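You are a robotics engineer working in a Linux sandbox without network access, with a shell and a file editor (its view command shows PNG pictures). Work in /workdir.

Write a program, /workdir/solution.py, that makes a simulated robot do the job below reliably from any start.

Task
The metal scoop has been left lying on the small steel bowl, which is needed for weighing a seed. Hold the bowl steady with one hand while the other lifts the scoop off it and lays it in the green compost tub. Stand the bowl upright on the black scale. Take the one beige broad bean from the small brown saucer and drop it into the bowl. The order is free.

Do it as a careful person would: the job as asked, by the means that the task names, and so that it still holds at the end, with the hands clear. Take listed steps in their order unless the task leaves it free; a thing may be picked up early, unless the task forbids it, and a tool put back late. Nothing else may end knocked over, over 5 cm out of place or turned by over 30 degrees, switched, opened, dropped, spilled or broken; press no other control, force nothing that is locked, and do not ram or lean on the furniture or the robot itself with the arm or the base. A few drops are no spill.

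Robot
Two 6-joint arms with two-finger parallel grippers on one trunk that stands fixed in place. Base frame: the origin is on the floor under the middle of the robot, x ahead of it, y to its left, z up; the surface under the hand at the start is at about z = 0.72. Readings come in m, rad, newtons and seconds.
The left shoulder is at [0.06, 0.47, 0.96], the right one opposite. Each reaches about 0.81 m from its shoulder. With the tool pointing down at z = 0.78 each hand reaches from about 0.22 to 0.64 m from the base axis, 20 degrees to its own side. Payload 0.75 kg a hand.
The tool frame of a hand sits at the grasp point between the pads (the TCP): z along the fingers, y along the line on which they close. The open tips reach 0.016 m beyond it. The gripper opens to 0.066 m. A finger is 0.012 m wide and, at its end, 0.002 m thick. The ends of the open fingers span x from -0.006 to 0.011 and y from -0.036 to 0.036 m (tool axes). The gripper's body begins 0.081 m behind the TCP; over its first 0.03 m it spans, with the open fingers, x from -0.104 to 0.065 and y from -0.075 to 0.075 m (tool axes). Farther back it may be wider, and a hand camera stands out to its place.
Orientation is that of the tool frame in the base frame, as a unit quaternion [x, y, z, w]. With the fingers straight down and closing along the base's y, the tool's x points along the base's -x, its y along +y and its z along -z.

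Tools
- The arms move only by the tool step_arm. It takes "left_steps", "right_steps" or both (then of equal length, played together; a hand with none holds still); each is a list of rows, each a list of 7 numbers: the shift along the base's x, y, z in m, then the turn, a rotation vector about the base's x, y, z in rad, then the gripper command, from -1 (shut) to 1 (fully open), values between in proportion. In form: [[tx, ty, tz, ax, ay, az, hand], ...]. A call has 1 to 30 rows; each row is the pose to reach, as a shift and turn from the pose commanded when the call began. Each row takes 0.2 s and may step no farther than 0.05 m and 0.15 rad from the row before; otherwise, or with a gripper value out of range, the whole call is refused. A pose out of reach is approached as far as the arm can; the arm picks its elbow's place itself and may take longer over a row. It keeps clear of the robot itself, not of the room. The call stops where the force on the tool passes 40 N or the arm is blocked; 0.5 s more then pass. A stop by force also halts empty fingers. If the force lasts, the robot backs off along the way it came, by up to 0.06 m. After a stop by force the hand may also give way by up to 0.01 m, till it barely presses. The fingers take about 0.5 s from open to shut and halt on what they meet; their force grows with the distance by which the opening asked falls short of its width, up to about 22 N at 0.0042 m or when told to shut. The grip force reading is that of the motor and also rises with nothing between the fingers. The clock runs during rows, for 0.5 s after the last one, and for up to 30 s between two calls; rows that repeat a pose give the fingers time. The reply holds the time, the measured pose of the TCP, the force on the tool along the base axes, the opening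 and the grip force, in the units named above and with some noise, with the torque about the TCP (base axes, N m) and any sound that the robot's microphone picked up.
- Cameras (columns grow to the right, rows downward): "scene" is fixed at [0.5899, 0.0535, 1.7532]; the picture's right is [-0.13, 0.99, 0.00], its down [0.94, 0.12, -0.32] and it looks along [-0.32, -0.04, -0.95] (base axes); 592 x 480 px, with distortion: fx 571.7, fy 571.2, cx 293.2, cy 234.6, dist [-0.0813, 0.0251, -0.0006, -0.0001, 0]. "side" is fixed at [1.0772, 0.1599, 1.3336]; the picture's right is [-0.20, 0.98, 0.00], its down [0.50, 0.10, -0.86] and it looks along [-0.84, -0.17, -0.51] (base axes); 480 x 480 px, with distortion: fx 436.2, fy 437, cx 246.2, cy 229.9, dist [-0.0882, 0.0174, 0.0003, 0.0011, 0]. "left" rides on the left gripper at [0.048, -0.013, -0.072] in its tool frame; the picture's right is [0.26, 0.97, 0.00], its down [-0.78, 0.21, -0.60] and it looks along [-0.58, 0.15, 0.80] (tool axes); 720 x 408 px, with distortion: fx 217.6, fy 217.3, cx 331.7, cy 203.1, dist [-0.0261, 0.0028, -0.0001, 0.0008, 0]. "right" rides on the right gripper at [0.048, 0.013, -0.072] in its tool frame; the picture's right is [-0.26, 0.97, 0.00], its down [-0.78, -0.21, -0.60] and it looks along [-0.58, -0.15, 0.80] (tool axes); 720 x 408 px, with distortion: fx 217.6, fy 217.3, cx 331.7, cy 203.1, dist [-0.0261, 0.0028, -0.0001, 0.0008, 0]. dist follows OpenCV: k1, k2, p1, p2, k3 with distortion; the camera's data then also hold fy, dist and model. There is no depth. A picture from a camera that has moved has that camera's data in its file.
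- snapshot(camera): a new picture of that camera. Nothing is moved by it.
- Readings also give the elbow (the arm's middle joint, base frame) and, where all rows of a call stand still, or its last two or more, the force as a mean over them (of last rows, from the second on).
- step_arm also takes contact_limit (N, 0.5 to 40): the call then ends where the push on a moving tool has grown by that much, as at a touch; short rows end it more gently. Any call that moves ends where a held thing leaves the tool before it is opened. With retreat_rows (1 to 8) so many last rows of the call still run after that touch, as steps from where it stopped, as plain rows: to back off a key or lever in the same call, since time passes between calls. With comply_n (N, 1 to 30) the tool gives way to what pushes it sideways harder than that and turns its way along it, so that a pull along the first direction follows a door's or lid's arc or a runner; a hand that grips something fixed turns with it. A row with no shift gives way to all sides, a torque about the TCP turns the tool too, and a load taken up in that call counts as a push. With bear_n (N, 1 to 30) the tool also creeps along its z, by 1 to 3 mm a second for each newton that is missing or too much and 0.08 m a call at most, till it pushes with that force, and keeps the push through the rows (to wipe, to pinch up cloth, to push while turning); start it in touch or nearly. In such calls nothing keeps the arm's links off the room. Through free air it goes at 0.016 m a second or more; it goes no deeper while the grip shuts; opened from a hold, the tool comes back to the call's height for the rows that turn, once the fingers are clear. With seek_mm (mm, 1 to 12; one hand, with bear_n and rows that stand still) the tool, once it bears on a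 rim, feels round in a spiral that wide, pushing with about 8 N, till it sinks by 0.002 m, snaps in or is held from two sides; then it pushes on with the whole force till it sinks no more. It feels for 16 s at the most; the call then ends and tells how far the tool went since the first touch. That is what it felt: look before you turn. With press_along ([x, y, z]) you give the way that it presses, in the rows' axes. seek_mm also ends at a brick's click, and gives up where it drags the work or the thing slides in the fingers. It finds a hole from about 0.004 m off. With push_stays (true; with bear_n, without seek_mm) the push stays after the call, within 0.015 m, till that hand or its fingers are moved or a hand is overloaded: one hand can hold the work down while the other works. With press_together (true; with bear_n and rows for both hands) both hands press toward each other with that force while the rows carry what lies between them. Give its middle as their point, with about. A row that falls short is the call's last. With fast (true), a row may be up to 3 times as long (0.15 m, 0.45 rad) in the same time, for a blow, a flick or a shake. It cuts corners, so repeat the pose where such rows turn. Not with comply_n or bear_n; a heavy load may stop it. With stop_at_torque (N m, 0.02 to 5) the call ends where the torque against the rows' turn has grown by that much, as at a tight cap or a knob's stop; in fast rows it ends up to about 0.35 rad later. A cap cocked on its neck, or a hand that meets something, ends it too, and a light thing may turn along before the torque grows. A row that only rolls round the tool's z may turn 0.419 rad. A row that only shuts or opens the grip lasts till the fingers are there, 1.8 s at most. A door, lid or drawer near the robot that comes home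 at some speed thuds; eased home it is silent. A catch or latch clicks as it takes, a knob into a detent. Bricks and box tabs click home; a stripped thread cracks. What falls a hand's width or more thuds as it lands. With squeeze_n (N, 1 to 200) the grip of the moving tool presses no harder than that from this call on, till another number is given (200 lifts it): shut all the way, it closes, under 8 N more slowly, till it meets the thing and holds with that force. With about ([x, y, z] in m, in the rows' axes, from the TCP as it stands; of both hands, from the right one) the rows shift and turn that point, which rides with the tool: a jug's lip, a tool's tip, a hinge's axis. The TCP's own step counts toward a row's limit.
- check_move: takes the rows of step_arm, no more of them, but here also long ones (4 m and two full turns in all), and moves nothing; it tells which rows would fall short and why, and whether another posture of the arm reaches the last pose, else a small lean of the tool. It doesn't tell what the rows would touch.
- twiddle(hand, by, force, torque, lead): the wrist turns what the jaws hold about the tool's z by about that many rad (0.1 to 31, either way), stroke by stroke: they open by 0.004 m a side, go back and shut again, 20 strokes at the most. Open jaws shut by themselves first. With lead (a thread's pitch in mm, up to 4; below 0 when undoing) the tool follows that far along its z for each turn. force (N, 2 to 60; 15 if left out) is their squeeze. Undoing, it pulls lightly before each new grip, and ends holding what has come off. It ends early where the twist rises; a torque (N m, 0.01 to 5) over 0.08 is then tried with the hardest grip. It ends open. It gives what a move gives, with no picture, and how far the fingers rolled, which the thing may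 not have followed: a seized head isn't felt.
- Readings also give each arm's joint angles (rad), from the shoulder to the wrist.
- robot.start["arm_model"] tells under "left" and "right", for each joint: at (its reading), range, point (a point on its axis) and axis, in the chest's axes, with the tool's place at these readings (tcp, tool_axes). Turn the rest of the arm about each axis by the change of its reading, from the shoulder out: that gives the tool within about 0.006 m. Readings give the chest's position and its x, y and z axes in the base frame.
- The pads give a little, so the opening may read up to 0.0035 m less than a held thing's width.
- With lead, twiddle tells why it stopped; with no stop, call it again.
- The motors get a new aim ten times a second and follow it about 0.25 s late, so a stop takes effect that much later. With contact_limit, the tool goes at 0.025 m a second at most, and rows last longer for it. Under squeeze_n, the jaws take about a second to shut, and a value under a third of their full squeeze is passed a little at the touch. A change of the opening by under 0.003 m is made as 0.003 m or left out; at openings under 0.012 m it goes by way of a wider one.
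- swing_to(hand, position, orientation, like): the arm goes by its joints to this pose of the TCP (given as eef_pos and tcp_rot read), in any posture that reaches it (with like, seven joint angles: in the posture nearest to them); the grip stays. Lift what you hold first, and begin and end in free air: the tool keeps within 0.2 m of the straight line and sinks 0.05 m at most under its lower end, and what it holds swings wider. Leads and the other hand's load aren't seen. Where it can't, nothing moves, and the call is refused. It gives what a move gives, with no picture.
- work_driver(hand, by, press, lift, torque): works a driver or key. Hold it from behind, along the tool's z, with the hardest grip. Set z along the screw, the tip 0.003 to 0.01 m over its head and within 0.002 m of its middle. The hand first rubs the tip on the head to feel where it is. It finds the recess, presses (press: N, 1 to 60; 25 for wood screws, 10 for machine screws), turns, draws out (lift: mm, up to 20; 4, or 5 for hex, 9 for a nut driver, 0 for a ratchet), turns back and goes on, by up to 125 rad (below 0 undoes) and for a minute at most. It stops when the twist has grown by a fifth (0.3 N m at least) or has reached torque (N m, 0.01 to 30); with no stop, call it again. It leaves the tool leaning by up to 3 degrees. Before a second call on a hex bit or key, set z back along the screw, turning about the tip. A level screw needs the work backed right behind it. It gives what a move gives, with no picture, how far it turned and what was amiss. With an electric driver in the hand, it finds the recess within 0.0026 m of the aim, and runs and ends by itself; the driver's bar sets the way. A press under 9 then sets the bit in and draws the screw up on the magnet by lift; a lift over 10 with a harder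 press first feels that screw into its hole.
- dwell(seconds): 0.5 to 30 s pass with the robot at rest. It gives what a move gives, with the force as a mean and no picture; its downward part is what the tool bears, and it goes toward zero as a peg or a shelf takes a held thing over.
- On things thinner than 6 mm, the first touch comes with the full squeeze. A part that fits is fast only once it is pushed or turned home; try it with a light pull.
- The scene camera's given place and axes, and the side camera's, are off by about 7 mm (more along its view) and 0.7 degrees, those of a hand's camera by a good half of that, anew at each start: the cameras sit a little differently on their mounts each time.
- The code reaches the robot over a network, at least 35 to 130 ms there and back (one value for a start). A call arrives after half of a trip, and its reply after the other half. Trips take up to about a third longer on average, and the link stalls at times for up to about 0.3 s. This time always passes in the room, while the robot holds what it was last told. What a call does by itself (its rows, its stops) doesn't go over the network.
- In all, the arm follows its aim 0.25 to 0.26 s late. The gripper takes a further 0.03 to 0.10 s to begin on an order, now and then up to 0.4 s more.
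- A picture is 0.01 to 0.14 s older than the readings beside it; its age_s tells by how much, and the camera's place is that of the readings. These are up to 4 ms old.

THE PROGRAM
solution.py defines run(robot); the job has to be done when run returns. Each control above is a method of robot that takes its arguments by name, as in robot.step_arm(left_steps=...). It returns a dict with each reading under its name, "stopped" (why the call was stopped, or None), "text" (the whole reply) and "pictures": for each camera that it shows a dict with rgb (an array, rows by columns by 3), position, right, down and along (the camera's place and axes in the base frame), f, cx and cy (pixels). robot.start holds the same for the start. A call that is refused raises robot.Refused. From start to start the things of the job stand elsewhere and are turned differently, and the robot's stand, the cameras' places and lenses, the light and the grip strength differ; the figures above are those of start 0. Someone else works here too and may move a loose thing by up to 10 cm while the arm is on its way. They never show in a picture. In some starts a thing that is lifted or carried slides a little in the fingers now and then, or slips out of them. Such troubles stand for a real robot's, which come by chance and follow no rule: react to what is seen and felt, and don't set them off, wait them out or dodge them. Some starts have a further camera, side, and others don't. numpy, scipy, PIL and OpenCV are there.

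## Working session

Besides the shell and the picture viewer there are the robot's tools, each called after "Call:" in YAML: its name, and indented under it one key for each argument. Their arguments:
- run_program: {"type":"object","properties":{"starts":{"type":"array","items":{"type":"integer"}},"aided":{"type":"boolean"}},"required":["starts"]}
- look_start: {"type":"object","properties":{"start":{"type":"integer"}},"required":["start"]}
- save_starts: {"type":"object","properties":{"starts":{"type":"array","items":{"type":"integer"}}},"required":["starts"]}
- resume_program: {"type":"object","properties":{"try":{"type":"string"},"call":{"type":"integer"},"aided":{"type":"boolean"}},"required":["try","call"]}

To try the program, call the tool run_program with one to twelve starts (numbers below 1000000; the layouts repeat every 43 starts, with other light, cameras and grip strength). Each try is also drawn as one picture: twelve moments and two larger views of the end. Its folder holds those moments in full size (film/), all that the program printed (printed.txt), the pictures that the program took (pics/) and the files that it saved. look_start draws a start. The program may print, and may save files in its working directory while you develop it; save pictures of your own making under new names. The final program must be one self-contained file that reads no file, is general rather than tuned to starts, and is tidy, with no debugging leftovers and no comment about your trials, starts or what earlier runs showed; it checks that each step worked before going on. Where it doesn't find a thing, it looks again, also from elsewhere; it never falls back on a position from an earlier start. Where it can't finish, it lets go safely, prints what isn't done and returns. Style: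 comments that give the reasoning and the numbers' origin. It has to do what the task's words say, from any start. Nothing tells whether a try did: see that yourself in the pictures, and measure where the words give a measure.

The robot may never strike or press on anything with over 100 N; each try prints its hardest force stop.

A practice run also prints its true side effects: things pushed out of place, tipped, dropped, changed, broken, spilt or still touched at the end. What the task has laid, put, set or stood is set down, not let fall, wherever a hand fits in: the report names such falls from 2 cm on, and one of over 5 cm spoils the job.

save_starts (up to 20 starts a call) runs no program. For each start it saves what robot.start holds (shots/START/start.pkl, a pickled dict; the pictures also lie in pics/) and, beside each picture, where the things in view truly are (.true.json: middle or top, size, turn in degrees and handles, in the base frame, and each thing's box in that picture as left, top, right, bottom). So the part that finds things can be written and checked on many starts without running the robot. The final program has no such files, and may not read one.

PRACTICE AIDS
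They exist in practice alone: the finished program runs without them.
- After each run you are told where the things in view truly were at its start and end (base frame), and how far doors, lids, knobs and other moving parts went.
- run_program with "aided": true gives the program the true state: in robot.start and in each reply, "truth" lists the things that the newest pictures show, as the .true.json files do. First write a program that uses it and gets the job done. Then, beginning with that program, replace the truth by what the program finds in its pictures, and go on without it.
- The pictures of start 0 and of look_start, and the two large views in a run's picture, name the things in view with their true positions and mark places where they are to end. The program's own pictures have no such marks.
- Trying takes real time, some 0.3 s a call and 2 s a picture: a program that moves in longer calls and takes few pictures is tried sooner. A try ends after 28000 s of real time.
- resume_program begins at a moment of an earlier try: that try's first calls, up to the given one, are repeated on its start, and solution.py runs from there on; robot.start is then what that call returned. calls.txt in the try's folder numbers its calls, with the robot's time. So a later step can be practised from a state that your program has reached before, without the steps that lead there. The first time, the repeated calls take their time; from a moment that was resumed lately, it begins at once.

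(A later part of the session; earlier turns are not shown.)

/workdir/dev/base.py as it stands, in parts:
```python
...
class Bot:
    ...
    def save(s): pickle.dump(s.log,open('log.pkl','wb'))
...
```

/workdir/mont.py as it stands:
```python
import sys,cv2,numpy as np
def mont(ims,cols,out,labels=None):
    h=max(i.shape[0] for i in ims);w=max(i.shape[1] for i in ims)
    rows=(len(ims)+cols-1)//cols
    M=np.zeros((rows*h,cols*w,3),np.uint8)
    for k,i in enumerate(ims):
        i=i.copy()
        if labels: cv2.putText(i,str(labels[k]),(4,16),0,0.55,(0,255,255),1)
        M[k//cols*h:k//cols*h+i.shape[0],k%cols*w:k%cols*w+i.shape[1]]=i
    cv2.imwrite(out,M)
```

View /workdir/v/a.png

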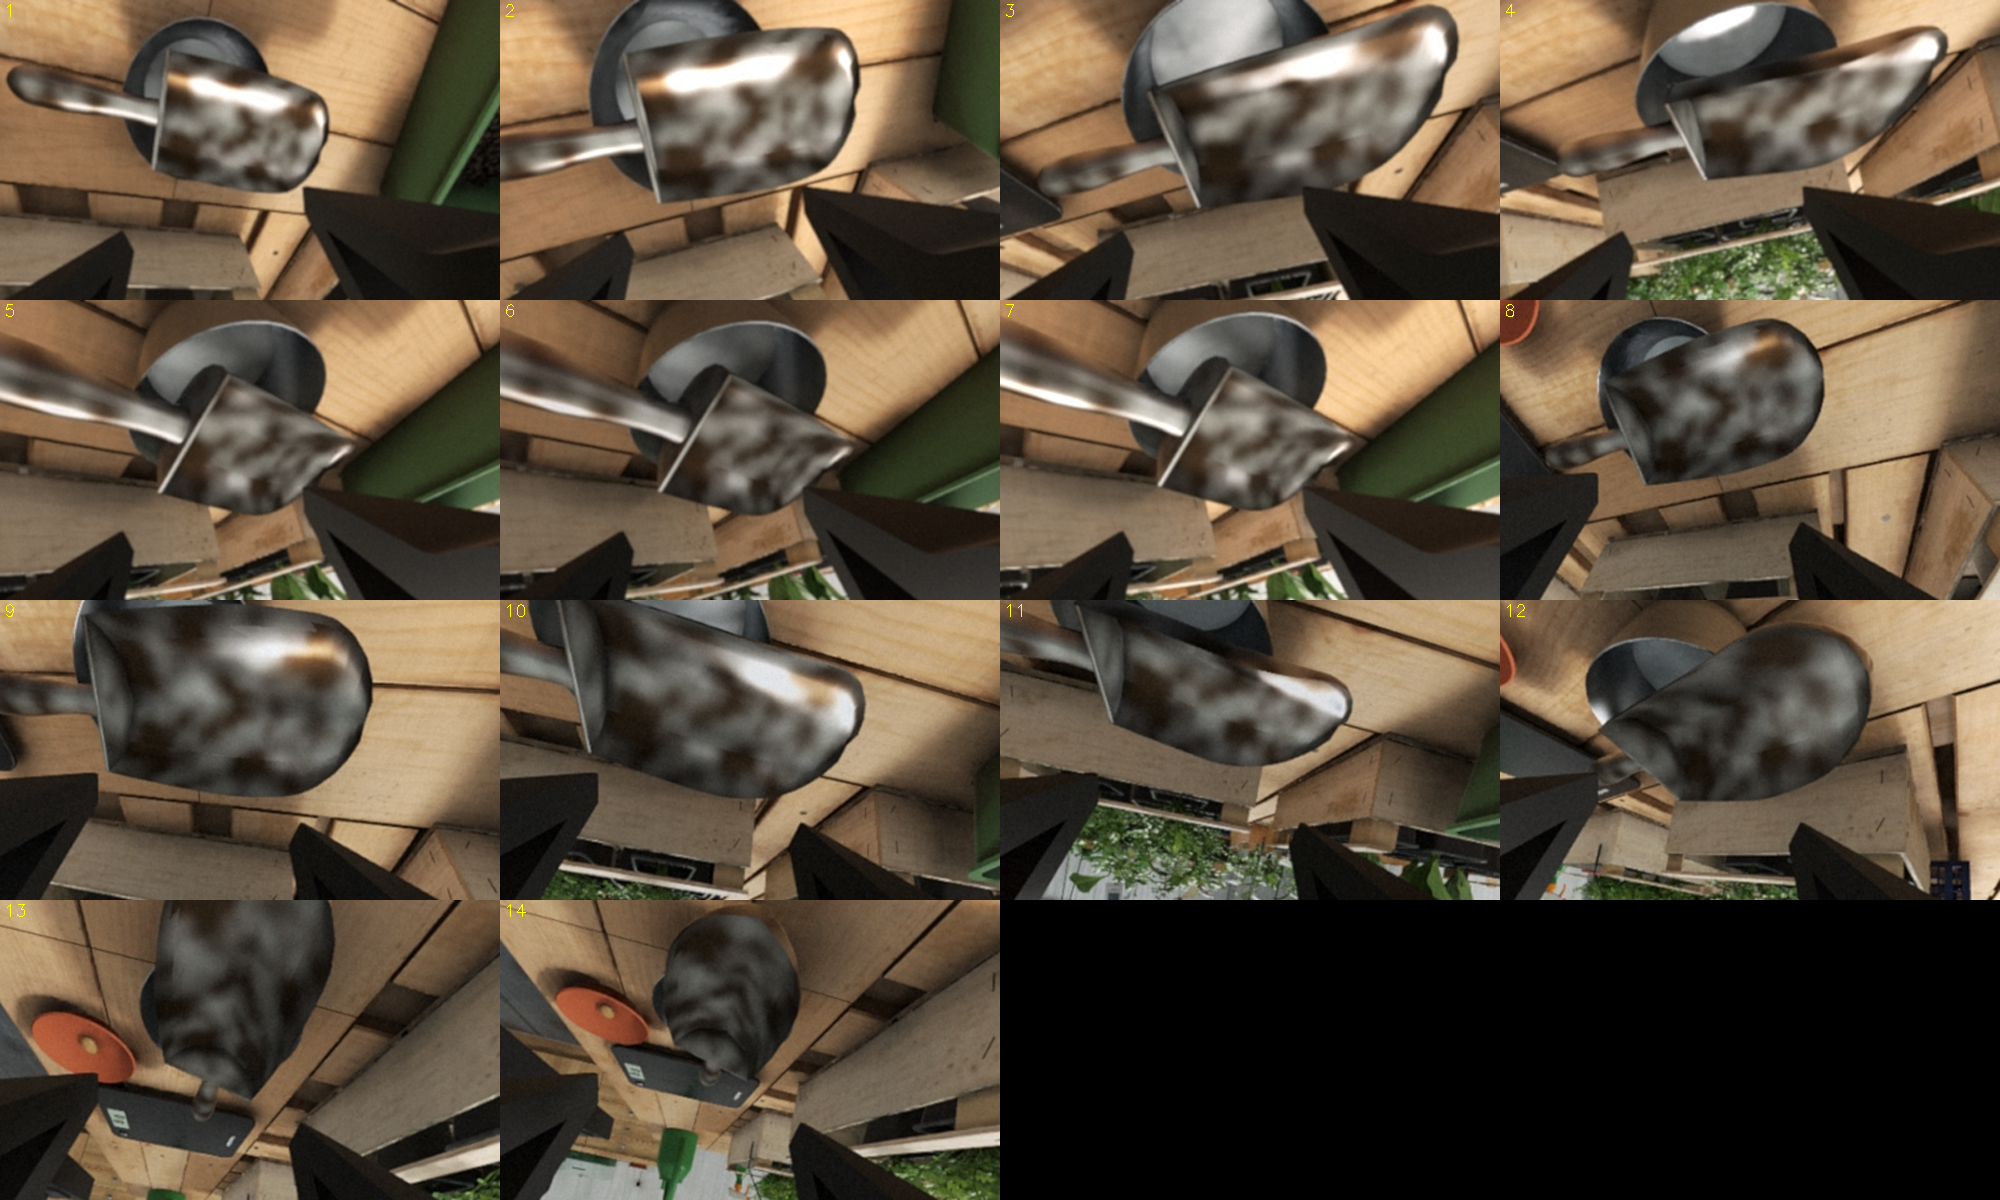

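```bash
cd /workdir; cat > dev/sfm.py <<'E'
import pickle,sys,cv2,numpy as np
from scipy.spatial.transform import Rotation as Rot
from scipy.optimize import least_squares
from scipy.sparse import lil_matrix
def camR(p):
    M=np.array([p['right'],p['down'],p['along']]); u,_,v=np.linalg.svd(M); return u@v
def K(p): return np.array([[p['f'],0,p['cx']],[0,p.get('fy',p['f']),p['cy']],[0,0,1]])
def norm(p,uv): return cv2.undistortPointsIter(np.asarray(uv,float).reshape(-1,1,2),K(p),np.array(p['dist']),None,None,(3,30,1e-9)).reshape(-1,2)
def proj(p,X,R=None,C=None):
    R=camR(p) if R is None else R; C=p['position'] if C is None else C
    c=(np.asarray(X,float).reshape(-1,3)-C)@R.T; x=c[:,:2]/c[:,2:]; r=(x**2).sum(1,keepdims=True); k=p['dist']
    xd=x*(1+k[0]*r+k[1]*r*r)+np.c_[2*k[2]*x[:,0]*x[:,1]+k[3]*(r[:,0]+2*x[:,0]**2),k[2]*(r[:,0]+2*x[:,1]**2)+2*k[3]*x[:,0]*x[:,1]]
    return xd*[p['f'],p['fy']]+[p['cx'],p['cy']]
def rays(p,uv,R=None):
    R=camR(p) if R is None else R; n=norm(p,uv); d=np.c_[n,np.ones(len(n))]@R; return d/np.linalg.norm(d,axis=1,keepdims=True)
def rectify(p,z,x0,x1,y0,y1,res,R=None,C=None):
    xs=np.arange(x1,x0,-res); ys=np.arange(y1,y0,-res); X,Y=np.meshgrid(xs,ys,indexing='ij')
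    P=np.c_[X.ravel(),Y.ravel(),np.full(X.size,z)]
    R_=camR(p) if R is None else R; C_=p['position'] if C is None else C
    c=(P-C_)@R_.T
    uv=proj(p,P,R,C); uv[(c[:,2]<0.3*np.linalg.norm(c,axis=1))]=-100
    uv=uv.reshape(*X.shape,2).astype(np.float32)
    return cv2.remap(p['rgb'],uv[...,0],uv[...,1],cv2.INTER_CUBIC),uv
def ba(pics,masks):
    sift=cv2.SIFT_create(contrastThreshold=0.012); F=[]
    for p,m in zip(pics,masks):
        g=cv2.cvtColor(p['rgb'],cv2.COLOR_RGB2GRAY); k,d=sift.detectAndCompute(g,m); uv=np.array([q.pt for q in k])-0.25
        im,UV=rectify(p,0.72,0.15,0.65,-0.45,0.45,0.001)
        mm=cv2.erode(cv2.remap(m,UV[...,0],UV[...,1],cv2.INTER_NEAREST),np.ones((7,7)))
        k2,d2=sift.detectAndCompute(cv2.cvtColor(im,cv2.COLOR_RGB2GRAY),mm)
        q=np.array([q.pt for q in k2],np.float32)-0.25
        uv2=cv2.remap(UV,q[:,:1],q[:,1:],cv2.INTER_LINEAR)[:,0]
        d=np.vstack([d,d2]); d=np.sqrt(d/d.sum(1,keepdims=True))
        F.append((np.vstack([uv,uv2]),d))
    M=[]
    for i in range(len(pics)):
        for j in range(i):
            m=cv2.BFMatcher().knnMatch(F[i][1],F[j][1],k=2); m=[a for a,b in m if a.distance<0.72*b.distance]
            if len(m)<12: continue
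            a=F[i][0][[q.queryIdx for q in m]]; b=F[j][0][[q.trainIdx for q in m]]
            na,nb=norm(pics[i],a),norm(pics[j],b)
            E,inl=cv2.findEssentialMat(na,nb,np.eye(3),cv2.RANSAC,0.999,1/217)
            inl=inl.ravel()>0
            if inl.sum()<12: continue
            k=np.nonzero(inl)[0]; k=np.random.permutation(k)[:150]
            M.append((i,j,np.c_[na[k],np.ones(len(k))],np.c_[nb[k],np.ones(len(k))]))
    return M
if __name__=='__main__':
    L=pickle.load(open(sys.argv[1],'rb')); L=[l for l in L if l['cam'] in('left','right')]
    pics=[l['pic'] for l in L]; masks=[]
    for l in L:
        st=np.max([cv2.cvtColor(q['pic']['rgb'],cv2.COLOR_RGB2GRAY) for q in L if q['cam']==l['cam']],0)
        masks.append(cv2.erode(((st>70)*255).astype(np.uint8),np.ones((9,9))))
    M=ba(pics,masks); print([(i,j,len(a)) for i,j,a,b in M])
    pickle.dump((pics,M),open('v/m.pkl','wb'))
E
python3 dev/sfm.py runs/004_start2/log.pkl; python3 - <<'E'
import sys; sys.path.insert(0,'dev')
from sfm import *
from mont import mont
ims=[]
for s in [0,3,27,13]:
    st=pickle.load(open(f'shots/{s}/start.pkl','rb'))
    for c in ['scene','side']:
        p=st['pictures'][c]; im=p['rgb'][...,::-1].copy(); im=(255*(im/255.)**0.55).astype(np.uint8)
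        for x,z,col in[(0.17,0.833,(0,255,0)),(0.17,0.78,(0,0,255))]:
            uv=proj(p,[[x,y,z] for y in np.linspace(-.6,.6,25)])
            for u in uv: cv2.circle(im,tuple(map(int,np.round(u))),1,col,-1)
        ims.append(im)
mont(ims[:6],3,'v/a.png')
E
```

```text
[(1, 0, 97), (2, 0, 15), (2, 1, 45), (3, 1, 36), (3, 2, 96), (4, 0, 14), (5, 0, 15), (5, 4, 150), (6, 0, 17), (6, 4, 150), (6, 5, 150), (7, 0, 20), (7, 1, 24), (7, 2, 42), (7, 3, 38), (8, 0, 14), (8, 1, 32), (8, 2, 21), (8, 7, 70), (9, 1, 16), (9, 2, 47), (9, 3, 20), (9, 7, 12), (9, 8, 21), (10, 2, 31), (10, 3, 61), (10, 8, 15), (10, 9, 72), (11, 1, 12), (11, 2, 13), (11, 3, 20), (11, 7, 20), (11, 9, 12), (11, 10, 12), (13, 11, 12), (13, 12, 116)]
```

View /workdir/v/a.png

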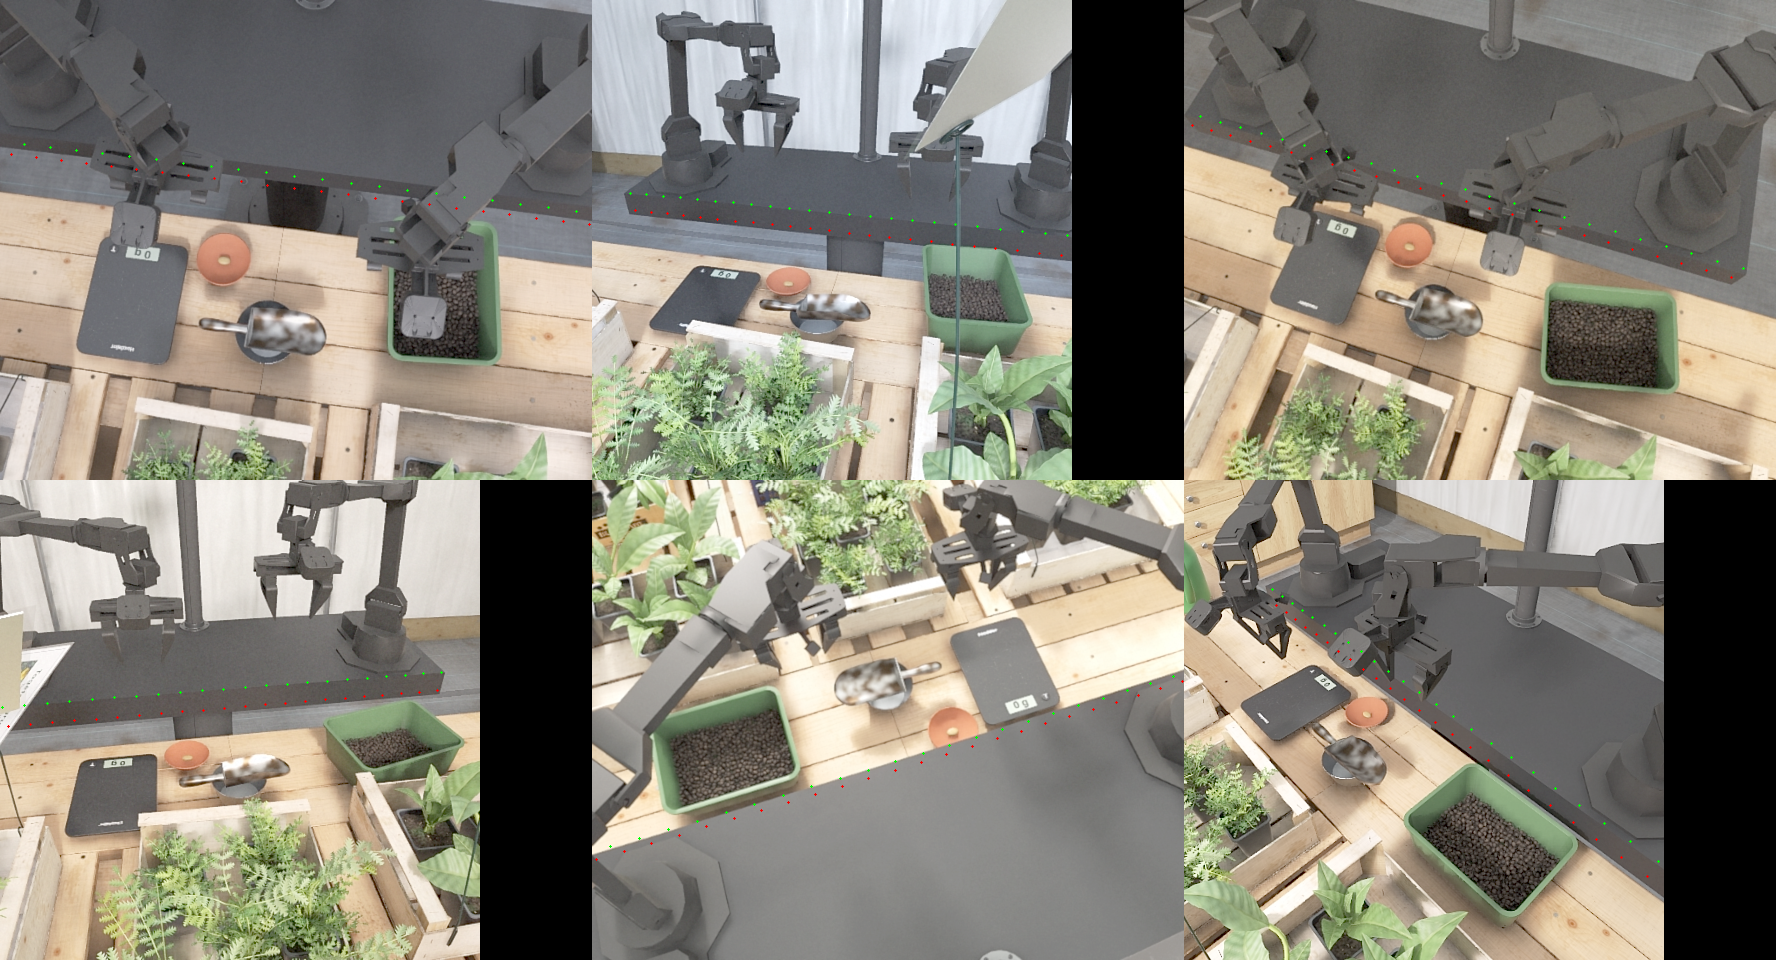

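```bash
cd /workdir; cat > dev/ba2.py <<'E'
import sys; sys.path.insert(0,'dev'); sys.path.insert(0,'.')
from sfm import *
from mont import mont
from scipy.ndimage import map_coordinates,gaussian_filter
pics,M=pickle.load(open('v/m.pkl','rb')); n=len(pics)
R0=[camR(p) for p in pics]; C0=[np.array(p['position']) for p in pics]
B=np.array([0.405,0,0.766])
def cams(x): return [R0[i]@Rot.from_rotvec(x[6*i:6*i+3]).as_matrix().T for i in range(n)],[C0[i]+x[6*i+3:6*i+6] for i in range(n)]
def epi(R,C):
    r=[]
    for i,j,a,b in M:
        t=C[i]-C[j]; 
        if np.linalg.norm(C0[i]-C0[j])<0.01: continue
        da,db=a@R[i],b@R[j]; na=np.cross(t,db); nb=np.cross(t,da)
        r.append(217*(da*na).sum(1)/np.sqrt(((na@R[i].T)[:,:2]**2).sum(1)+((nb@R[j].T)[:,:2]**2).sum(1)))
    return np.concatenate(r)
def rob(r,s): return np.sign(r)*s*np.sqrt(np.log1p((r/s)**2))
def prior(x): return (x[:6*n].reshape(n,6)/[.06,.06,.06,.006,.006,.006]).ravel()*0.4
if __name__=='__main__':
    x=np.zeros(6*n)
    for s in[8,3,1,0.5]:
        x=least_squares(lambda x:np.r_[rob(epi(*cams(x)),s),prior(x)],x,max_nfev=25).x
    print(np.median(abs(epi(*cams(x)))))
    print(np.round(np.c_[np.degrees(x.reshape(n,6)[:,:3]),x.reshape(n,6)[:,3:]*1000],1))
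    np.save('v/x.npy',x)
    R,C=cams(x); ims=[]
    for i in[0,1,2,3,4,7,8,10,11]:
        im=cv2.resize(pics[i]['rgb'][:200,160:480,::-1],None,fx=2,fy=2,interpolation=cv2.INTER_CUBIC)
        a=np.linspace(0,6.283,60); P=B+0.054*np.c_[np.cos(a),np.sin(a),0*a]
        for u in (proj(pics[i],P,R[i],C[i])-[160,0])*2+.5: cv2.circle(im,tuple(map(int,np.round(u))),1,(0,255,0),-1)
        for u in range(0,320,20):
            cv2.line(im,(2*u,0),(2*u,5),(255,255,0)); cv2.line(im,(0,2*u),(5,2*u),(255,255,0))
        ims.append(im)
    mont(ims,3,'v/a.png',[0,1,2,3,4,7,8,10,11])
E
python3 dev/ba2.py
```

```text
0.23802160404921238
[[  2.1   2.8   1.4  -6.1   1.2   2.3]
 [  1.9   2.6   0.7  -3.6   1.4   4. ]
 [  0.4   3.5   0.3  -2.4  -4.9  -0.7]
 [ -0.8   3.3  -0.8   2.8 -10.6  -2.8]
 [ -1.9   4.3  -1.1   6.5  -4.2   0.7]
 [  2.4  -0.3  -1.3  -0.8  -3.4   2.1]
 [  0.4   1.   -1.    1.6  -2.    0.7]
 [  0.4  -0.9  -0.3  -2.8   5.7  -7.3]
 [  0.4  -0.9  -0.3  -3.9   7.6  -6.7]
 [  1.   -0.4   0.1   1.2   8.8  -0.9]
 [  1.5  -0.5   0.6   4.    7.    2.6]
 [  0.9  -1.7   0.1   1.5  -2.9  -0.1]
 [  0.2  -1.9  -1.2   0.9   0.4   1.5]
 [  0.3  -1.9  -0.9   0.9  -4.    4.5]]
```

View /workdir/v/a.png

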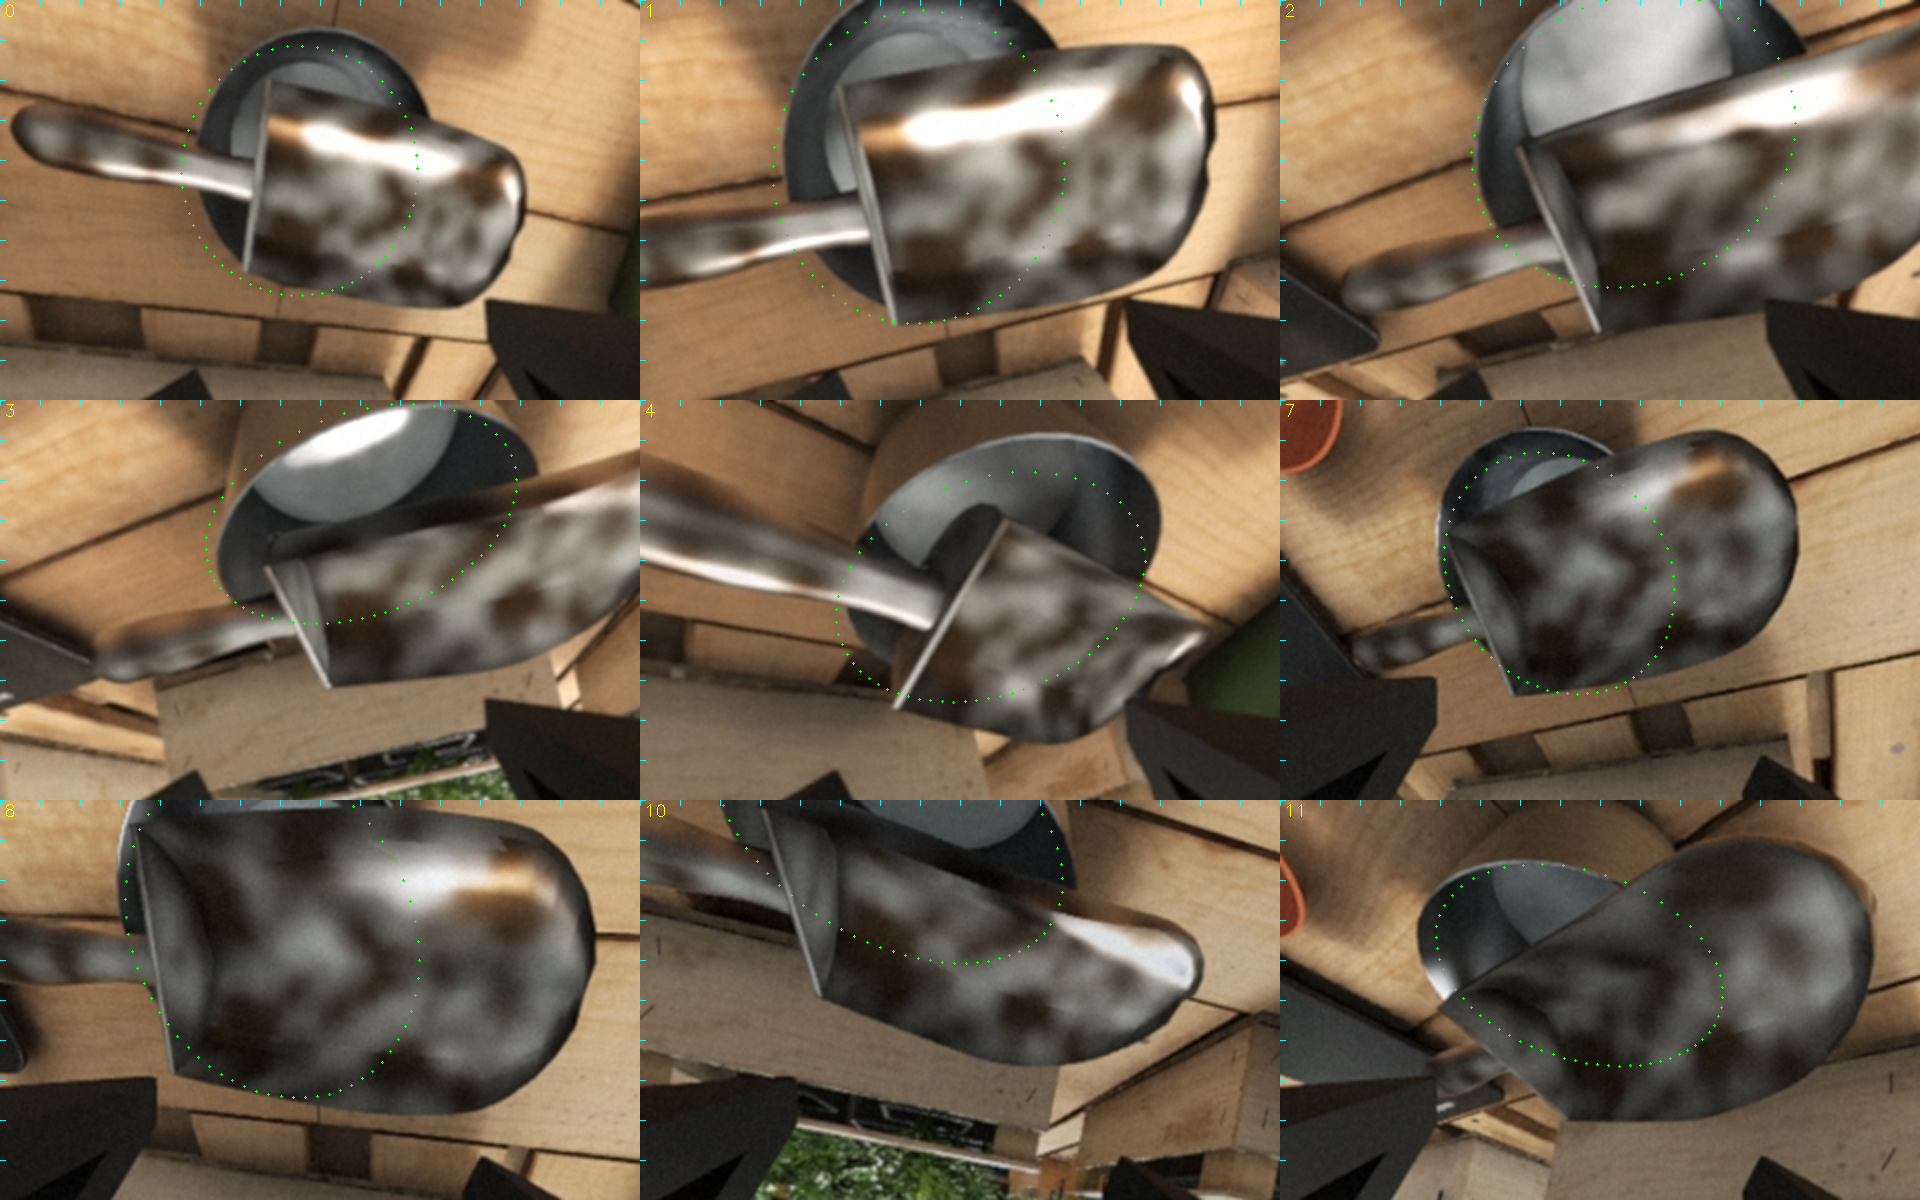

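```bash
cd /workdir; cat > dev/ba3.py <<'E'
import sys; sys.path.insert(0,'dev'); sys.path.insert(0,'.')
from ba2 import *
from scipy.interpolate import CubicSpline
O={0:(0,0),1:(640,0),2:(1280,0),3:(0,400),4:(640,400),7:(1280,400),8:(0,800),10:(640,800),11:(1280,800)}
def px(i,l): return (np.array(l,float).reshape(-1,2)-O[i]-.5)/2+[160,0]
rim={0:[(198,145),(210,100),(240,58),(280,35),(322,28),(370,40),(410,75),(430,118),(205,205),(225,245)],
1:[(784,150),(795,80),(820,30),(850,2),(1020,2),(1053,45),(788,195),(830,265),(880,297)],
2:[(1478,160),(1487,100),(1515,45),(1555,3),(1780,15),(1805,50),(1490,215),(1510,233)],
3:[(217,560),(232,510),(280,460),(340,425),(400,407),(470,408),(520,435),(538,470),(228,595)],
4:[(858,535),(900,485),(960,450),(1040,433),(1100,440),(1145,470),(1162,520),(1145,580),(842,620),(870,665)],
7:[(1437,530),(1450,480),(1485,443),(1540,427),(1585,435),(1613,455),(1445,580),(1462,610)],
8:[(117,880),(122,835),(135,803),(122,925)],10:[(1075,885),(1070,840),(1052,803),(724,805),(738,845)],
11:[(1418,935),(1430,895),(1470,870),(1530,860),(1580,866),(1622,884),(1428,975),(1445,1000)]}
near={0:(267,79),1:(835,88),2:(1517,148),3:(265,567),4:(1003,519),7:(1449,540),8:(133,825),11:(1440,1003)}
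far={0:(245,270),1:(893,323),2:(1597,333),3:(328,686),4:(895,707),7:(1514,694),8:(173,1074),10:(820,994),11:(1565,1119)}
edge={0:[(300,283),(370,299),(440,308),(480,298),(505,268),(522,225),(525,195),(515,165),(490,145),(440,123),(380,104),(320,90)],
1:[(900,77),(1000,58),(1100,46),(1170,45),(1200,60),(1215,110),(1207,180),(1185,235),(1150,272),(1100,290),(1000,310)],
7:[(1520,497),(1600,460),(1660,440),(1710,430),(1760,445),(1790,485),(1798,530),(1788,580),(1760,635),(1720,667),(1650,683),(1580,690)],
8:[(200,815),(300,810),(400,812),(480,818),(540,838),(578,885),(594,950),(580,1015),(545,1070),(500,1103),(440,1114),(350,1108),(250,1092)],
10:[(870,1012),(950,1045),(1030,1065),(1090,1058),(1140,1038),(1185,1000),(1203,970)],
11:[(1520,952),(1620,888),(1690,852),(1750,838),(1810,850),(1855,890),(1873,950),(1862,1005),(1825,1055),(1770,1088),(1700,1110),(1630,1119)],
3:[(400,682),(480,673),(560,650),(620,610),(350,548),(450,522),(550,495)],4:[(950,724),(1020,742),(1070,738),(1110,705),(1170,672),(1205,635),(1080,560),(1150,598)]}
hand={0:[(30,105),(80,116),(130,132),(190,147),(252,160),(30,152),(70,167),(130,178),(190,187),(248,199),(11,125)],
2:[(1340,300),(1370,268),(1450,245),(1540,226),(1380,314),(1460,289),(1560,262)],3:[(92,663),(130,635),(200,616),(275,601),(130,678),(200,660),(295,634)],
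7:[(1351,655),(1400,625),(1465,610),(1390,671),(1475,640)],4:[(650,468),(750,512),(850,552),(935,578),(650,557),(750,585),(850,606),(925,630)]}
D={k:{i:rays(pics[i],px(i,l),np.eye(3)) for i,l in v.items()} for k,v in dict(rim=rim,near=near,far=far,edge=edge,hand=hand).items()}
a=np.linspace(0,2*np.pi,200)
def model(m):
    r,x0,yaw,pit,roll=m[:5]
    cp=np.r_[m[5:23].reshape(6,3),[[m[23],0,m[24]]]]
    full=np.r_[cp,cp[-2::-1]*[1,-1,1]]; E=CubicSpline(np.arange(13),full)(np.linspace(0,12,241))
    S=Rot.from_euler('ZYX',[np.pi/2+yaw,-pit,roll]).as_matrix(); o=np.array([0.405+x0,-0.0095,0.778])
    t=np.linspace(0,1,50)[:,None]; H=np.array([m[5],0,m[25]])*(1-t)+np.array([m[26],0,m[27]])*t; hr=np.interp(t[:,0],[0,.3,.65,1],m[28:32])
    return B+r*np.c_[np.cos(a),np.sin(a),0*a],E@S.T+o,H@S.T+o,hr
def dist(d,P,R,C):
    c=(P-C)@R.T; c/=np.linalg.norm(c,axis=1,keepdims=True)
    k=np.clip((d@c.T).argmax(1),1,len(c)-2); nn=np.cross(c[k-1],c[k+1]); nn/=np.linalg.norm(nn,axis=1,keepdims=True)
    return 217*(d*nn).sum(1)
def res(x,s):
    R,C=cams(x); m=x[6*n:]; RI,E,H,hr=model(m); o=[]
    for i,d in D['rim'].items(): o.append(dist(d,RI,R[i],C[i]))
    for i,d in D['edge'].items(): o.append(dist(d,E,R[i],C[i]))
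    for k,P in(('near',E[0]),('far',E[-1])):
        for i,d in D[k].items():
            c=R[i]@(P-C[i]); o.append(217*(c/np.linalg.norm(c)-d[0]))
    for i,d in D['hand'].items():
        c=(H-C[i])@R[i].T; L=np.linalg.norm(c,axis=1); o.append(217*(np.arccos(np.clip(d@(c/L[:,None]).T,-1,1))-hr/L).min(1))
    o=np.concatenate(o); res.o=o
    return np.r_[rob(epi(R,C),.5),prior(x),rob(o,s)*1.5,(m[0]-.054)/.0002,(m[3]-.157)/.001,m[4]/.01,(m[5:]-m0[5:])/.02,(m[[8,11,14,17,20]]-m0[[8,11,14,17,20]])/.002]
m0=np.array([.054,0,.017,.157,0, -.018,.036,.02, .015,.036,.02, .05,.036,.02, .075,.034,.018, .093,.026,.015, .104,.014,.012, .109,.01, .005,-.1,.005,.007,.007,.009,.009])
x=np.r_[np.load('v/x.npy'),m0]
for s in[20,5,1.5]: x=least_squares(res,x,args=(s,),max_nfev=30,x_scale='jac').x
res(x,1); print('rms',np.sqrt((res.o**2).mean()))
m=x[6*n:]; np.set_printoptions(suppress=True,precision=4,linewidth=150)
print(m[:5],np.degrees(m[2:5])); print(m[5:23].reshape(6,3),m[23:25],'handle',m[25:])
print(np.round(np.c_[np.degrees(x[:6*n].reshape(n,6)[:,:3]),x[:6*n].reshape(n,6)[:,3:]*1000],1))
np.save('v/x3.npy',x)
R,C=cams(x); RI,E,H,hr=model(m); ims=[]
S=Rot.from_euler('ZYX',[np.pi/2+m[2],-m[3],m[4]]).as_matrix(); o=np.array([0.405+m[1],-0.0095,0.778])
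th=np.linspace(0,np.pi,15); W=np.c_[np.full(15,m[5]+.001),m[6]*np.cos(th),m[7]-(m[7]+.0205)*np.sin(th)]@S.T+o
FL=B+np.c_[.038*np.cos(a),.038*np.sin(a),0*a-.044]
for i in[0,3,4,8,11,13]:
    im=cv2.resize(pics[i]['rgb'][:200,160:480,::-1],None,fx=2,fy=2,interpolation=cv2.INTER_CUBIC); im=(255*(im/255.)**0.6).astype(np.uint8)
    for P,col in((RI[::4],(0,255,0)),(E[::4],(0,0,255)),(H[::4],(255,0,0)),(W,(255,0,255)),(FL[::5],(0,255,255))):
        for u in (proj(pics[i],P,R[i],C[i])-[160,0])*2+.5: cv2.circle(im,tuple(map(int,np.round(u))),1,col,-1)
    ims.append(im)
mont(ims,3,'v/a.png')
E
time python3 dev/ba3.py
```

```text
rms 1.0540491941261014
[ 0.054   0.0048  0.032   0.157  -0.0754] [ 1.8357  8.9937 -4.3175]
[[-0.0209  0.0356  0.0083]
 [ 0.0153  0.0376  0.0074]
 [ 0.0494  0.0382  0.0044]
 [ 0.0753  0.037  -0.002 ]
 [ 0.0927  0.0326 -0.0091]
 [ 0.1043  0.0211 -0.0159]] [ 0.11   -0.0192] handle [-0.0031 -0.1025  0.0075  0.0073  0.0066  0.0082  0.0086]
[[  0.9  10.9   0.9  30.8  -0.1   6.6]
 [  1.   10.8   0.2  27.3  -1.5   6.2]
 [ -0.2  11.9  -0.1  21.1  -7.5   5.4]
 [ -1.6  11.7  -1.   19.6 -13.6   8.1]
 [  0.1   8.1  -0.3  23.3  -7.    2.8]
 [  3.2   2.7  -2.9   5.9  -7.9   1.1]
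 [ -1.    8.9  -1.3  18.7 -12.1  -0.6]
 [  0.1   7.   -0.4  32.4   5.   -6.1]
 [ -0.1   7.1  -0.5  26.    7.1  -8.4]
 [  0.4   8.   -0.2  25.1   6.7   4.5]
 [  0.9   8.    0.3  23.1   4.4  14.4]
 [  0.9   6.7   0.   22.5  -2.5   2.7]
 [  0.3   5.2   1.9   6.8  -1.3  -4.9]
 [  0.4   5.1   2.2   1.8  -3.9  -2.4]]
real	0m29.387s
user	0m36.036s
sys	0m0.185s
```

View /workdir/v/a.png

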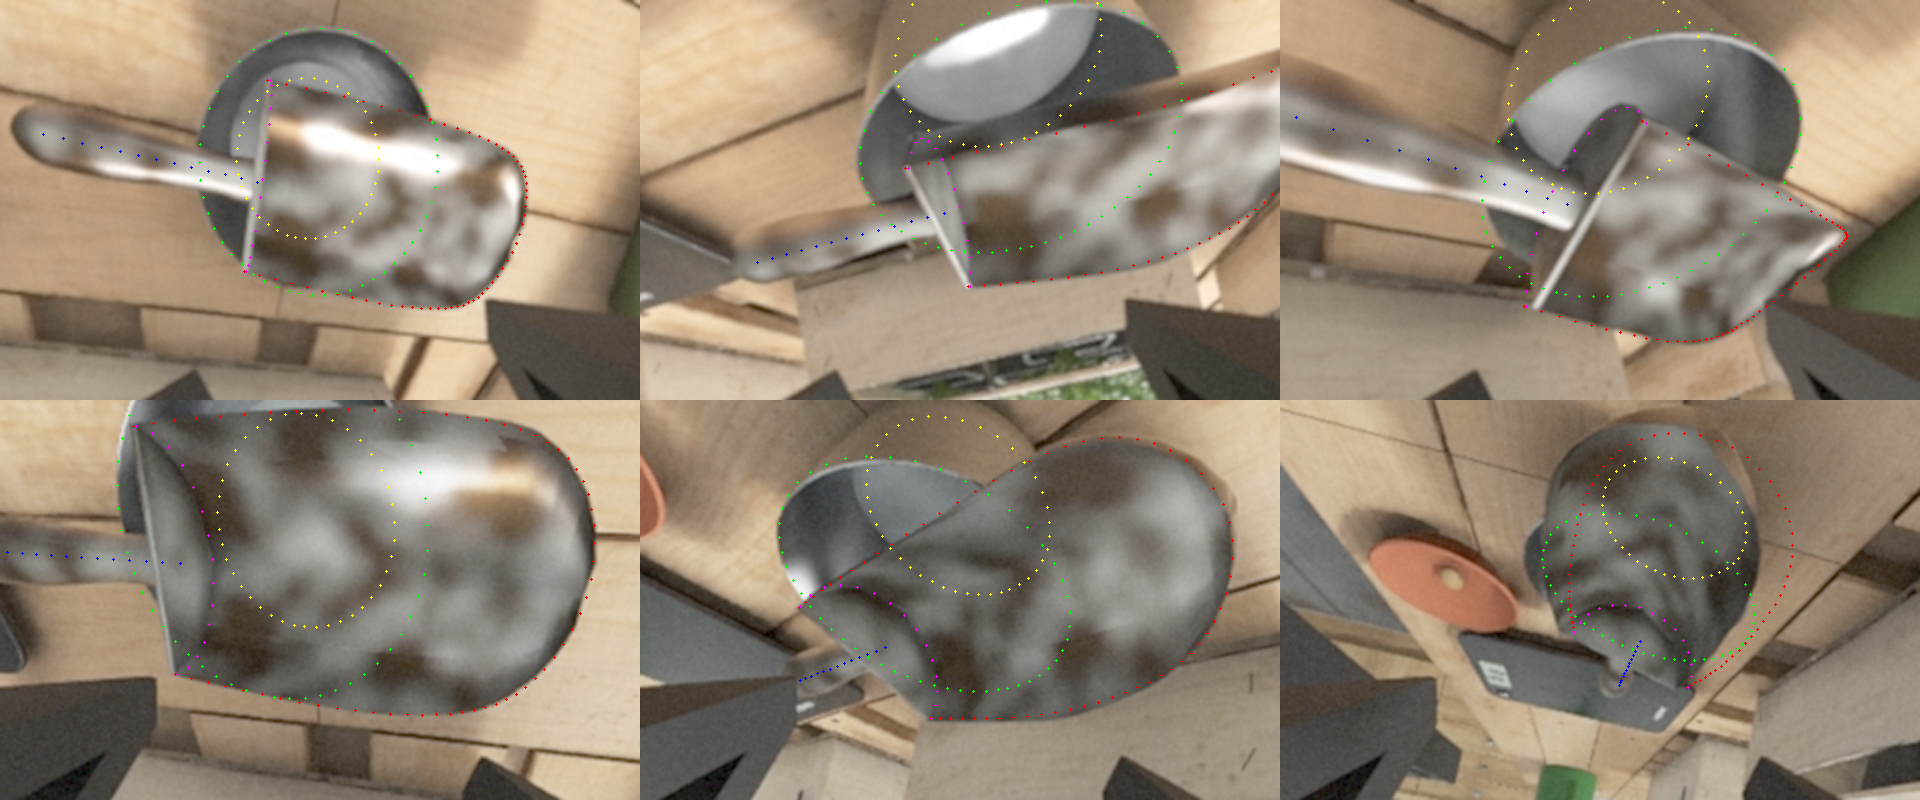

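```bash
cd /workdir; cat > dev/ba4.py <<'E'
src=open('dev/ba3.py').read()
pre,post=src.split("x=np.r_[np.load('v/x.npy'),m0]")
pre=pre.replace("return B+r*np.c_[np.cos(a),np.sin(a),0*a]","return B+np.c_[(r+m[32])*np.cos(a),(r-m[32])*np.sin(a),m[33]*np.cos(a)+m[34]*np.sin(a)]").replace(".007,.007,.009,.009])",".007,.007,.009,.009,0,0,0])")
exec(pre)
def tri(R,C):
    out=[]
    for i,j,a_,b_ in M:
        if np.linalg.norm(C0[i]-C0[j])<0.02: out.append(None); continue
        da,db=a_@R[i],b_@R[j]; t=C[j]-C[i]; nn=np.cross(da,db); s=(np.cross(t,db)*nn).sum(1)/(nn**2).sum(1); out.append(C[i]+s[:,None]*da)
    return out
x=np.r_[np.load('v/x.npy'),np.load('v/x3.npy')[6*n:],0,0,0]
P=np.vstack([p for p in tri(*cams(x)) if p is not None])
sel=[None if p is None else (abs(p[:,2]-0.72)<0.025)&(p[:,0]<0.5)&(p[:,0]>0.2)&(np.hypot(p[:,0]-.405,p[:,1])>0.07) for p in tri(*cams(x))]
print(sum(s.sum() for s in sel if s is not None))
def plane(x):
    R,C=cams(x); o=[]
    for (i,j,a_,b_),s in zip(M,sel):
        if s is None or not s.any(): continue
        d=a_[s]@R[i]; X=C[i]+d*((0.72-C[i][2])/d[:,2])[:,None]; c=(X-C[j])@R[j].T; o.append(217*(c[:,:2]/c[:,2:]-b_[s,:2]).ravel())
    return np.concatenate(o)
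res0=res
def res2(x,s): return np.r_[res0(x,s),rob(plane(x),s/2),x[6*n+33:]/0.0005,(x[6*n+32]+.0007)/.0004]
for s in[20,6,2,1.2]: x=least_squares(res2,x,args=(s,),max_nfev=30,x_scale='jac').x
print('plane',np.median(abs(plane(x))))
exec(post.split('\n',2)[2].replace('x3.npy','x4.npy'))
E
time python3 dev/ba4.py
```

```text
455
plane 0.457207556645526
rms 1.2735874192375427
[ 0.054   0.0036 -0.0145  0.157  -0.1036] [-0.8295  8.9932 -5.9332]
[[-0.0212  0.0358  0.0102]
 [ 0.0151  0.0379  0.01  ]
 [ 0.0498  0.0387  0.0074]
 [ 0.0751  0.0375  0.0015]
 [ 0.0927  0.0329 -0.005 ]
 [ 0.1043  0.0213 -0.0111]] [ 0.1097 -0.0142] handle [-0.0002 -0.1014  0.0094  0.0074  0.0065  0.0082  0.0084 -0.0003 -0.0007  0.0002]
[[  2.9   7.1  -1.6  14.6  -5.    4.1]
 [  2.7   6.8  -2.4  13.8  -3.8   4. ]
 [  1.3   7.3  -2.7  10.9  -5.9   0.8]
 [  0.1   7.2  -3.8  11.8  -8.7   0.5]
 [  1.    5.6  -2.9  14.2  -4.4  -0.4]
 [  1.6   3.7  -3.7   6.9  -8.3  -1. ]
 [  1.2   4.6  -3.7  10.2  -6.4   1.3]
 [  1.2   3.1  -3.2  22.6   3.2  -6.2]
 [  1.2   3.2  -3.2  18.    5.   -6.9]
 [  2.    3.3  -2.9  15.8   7.5   0.2]
 [  2.5   3.3  -2.4  15.1   8.3   5.6]
 [  1.8   2.1  -3.   21.3  -0.8   0.3]
 [  1.3  -1.8   1.9 -10.6   1.3   2.8]
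 [  1.3  -2.    2.1 -13.8   2.7   4.9]]
real	0m50.504s
user	1m0.260s
sys	0m0.320s
```

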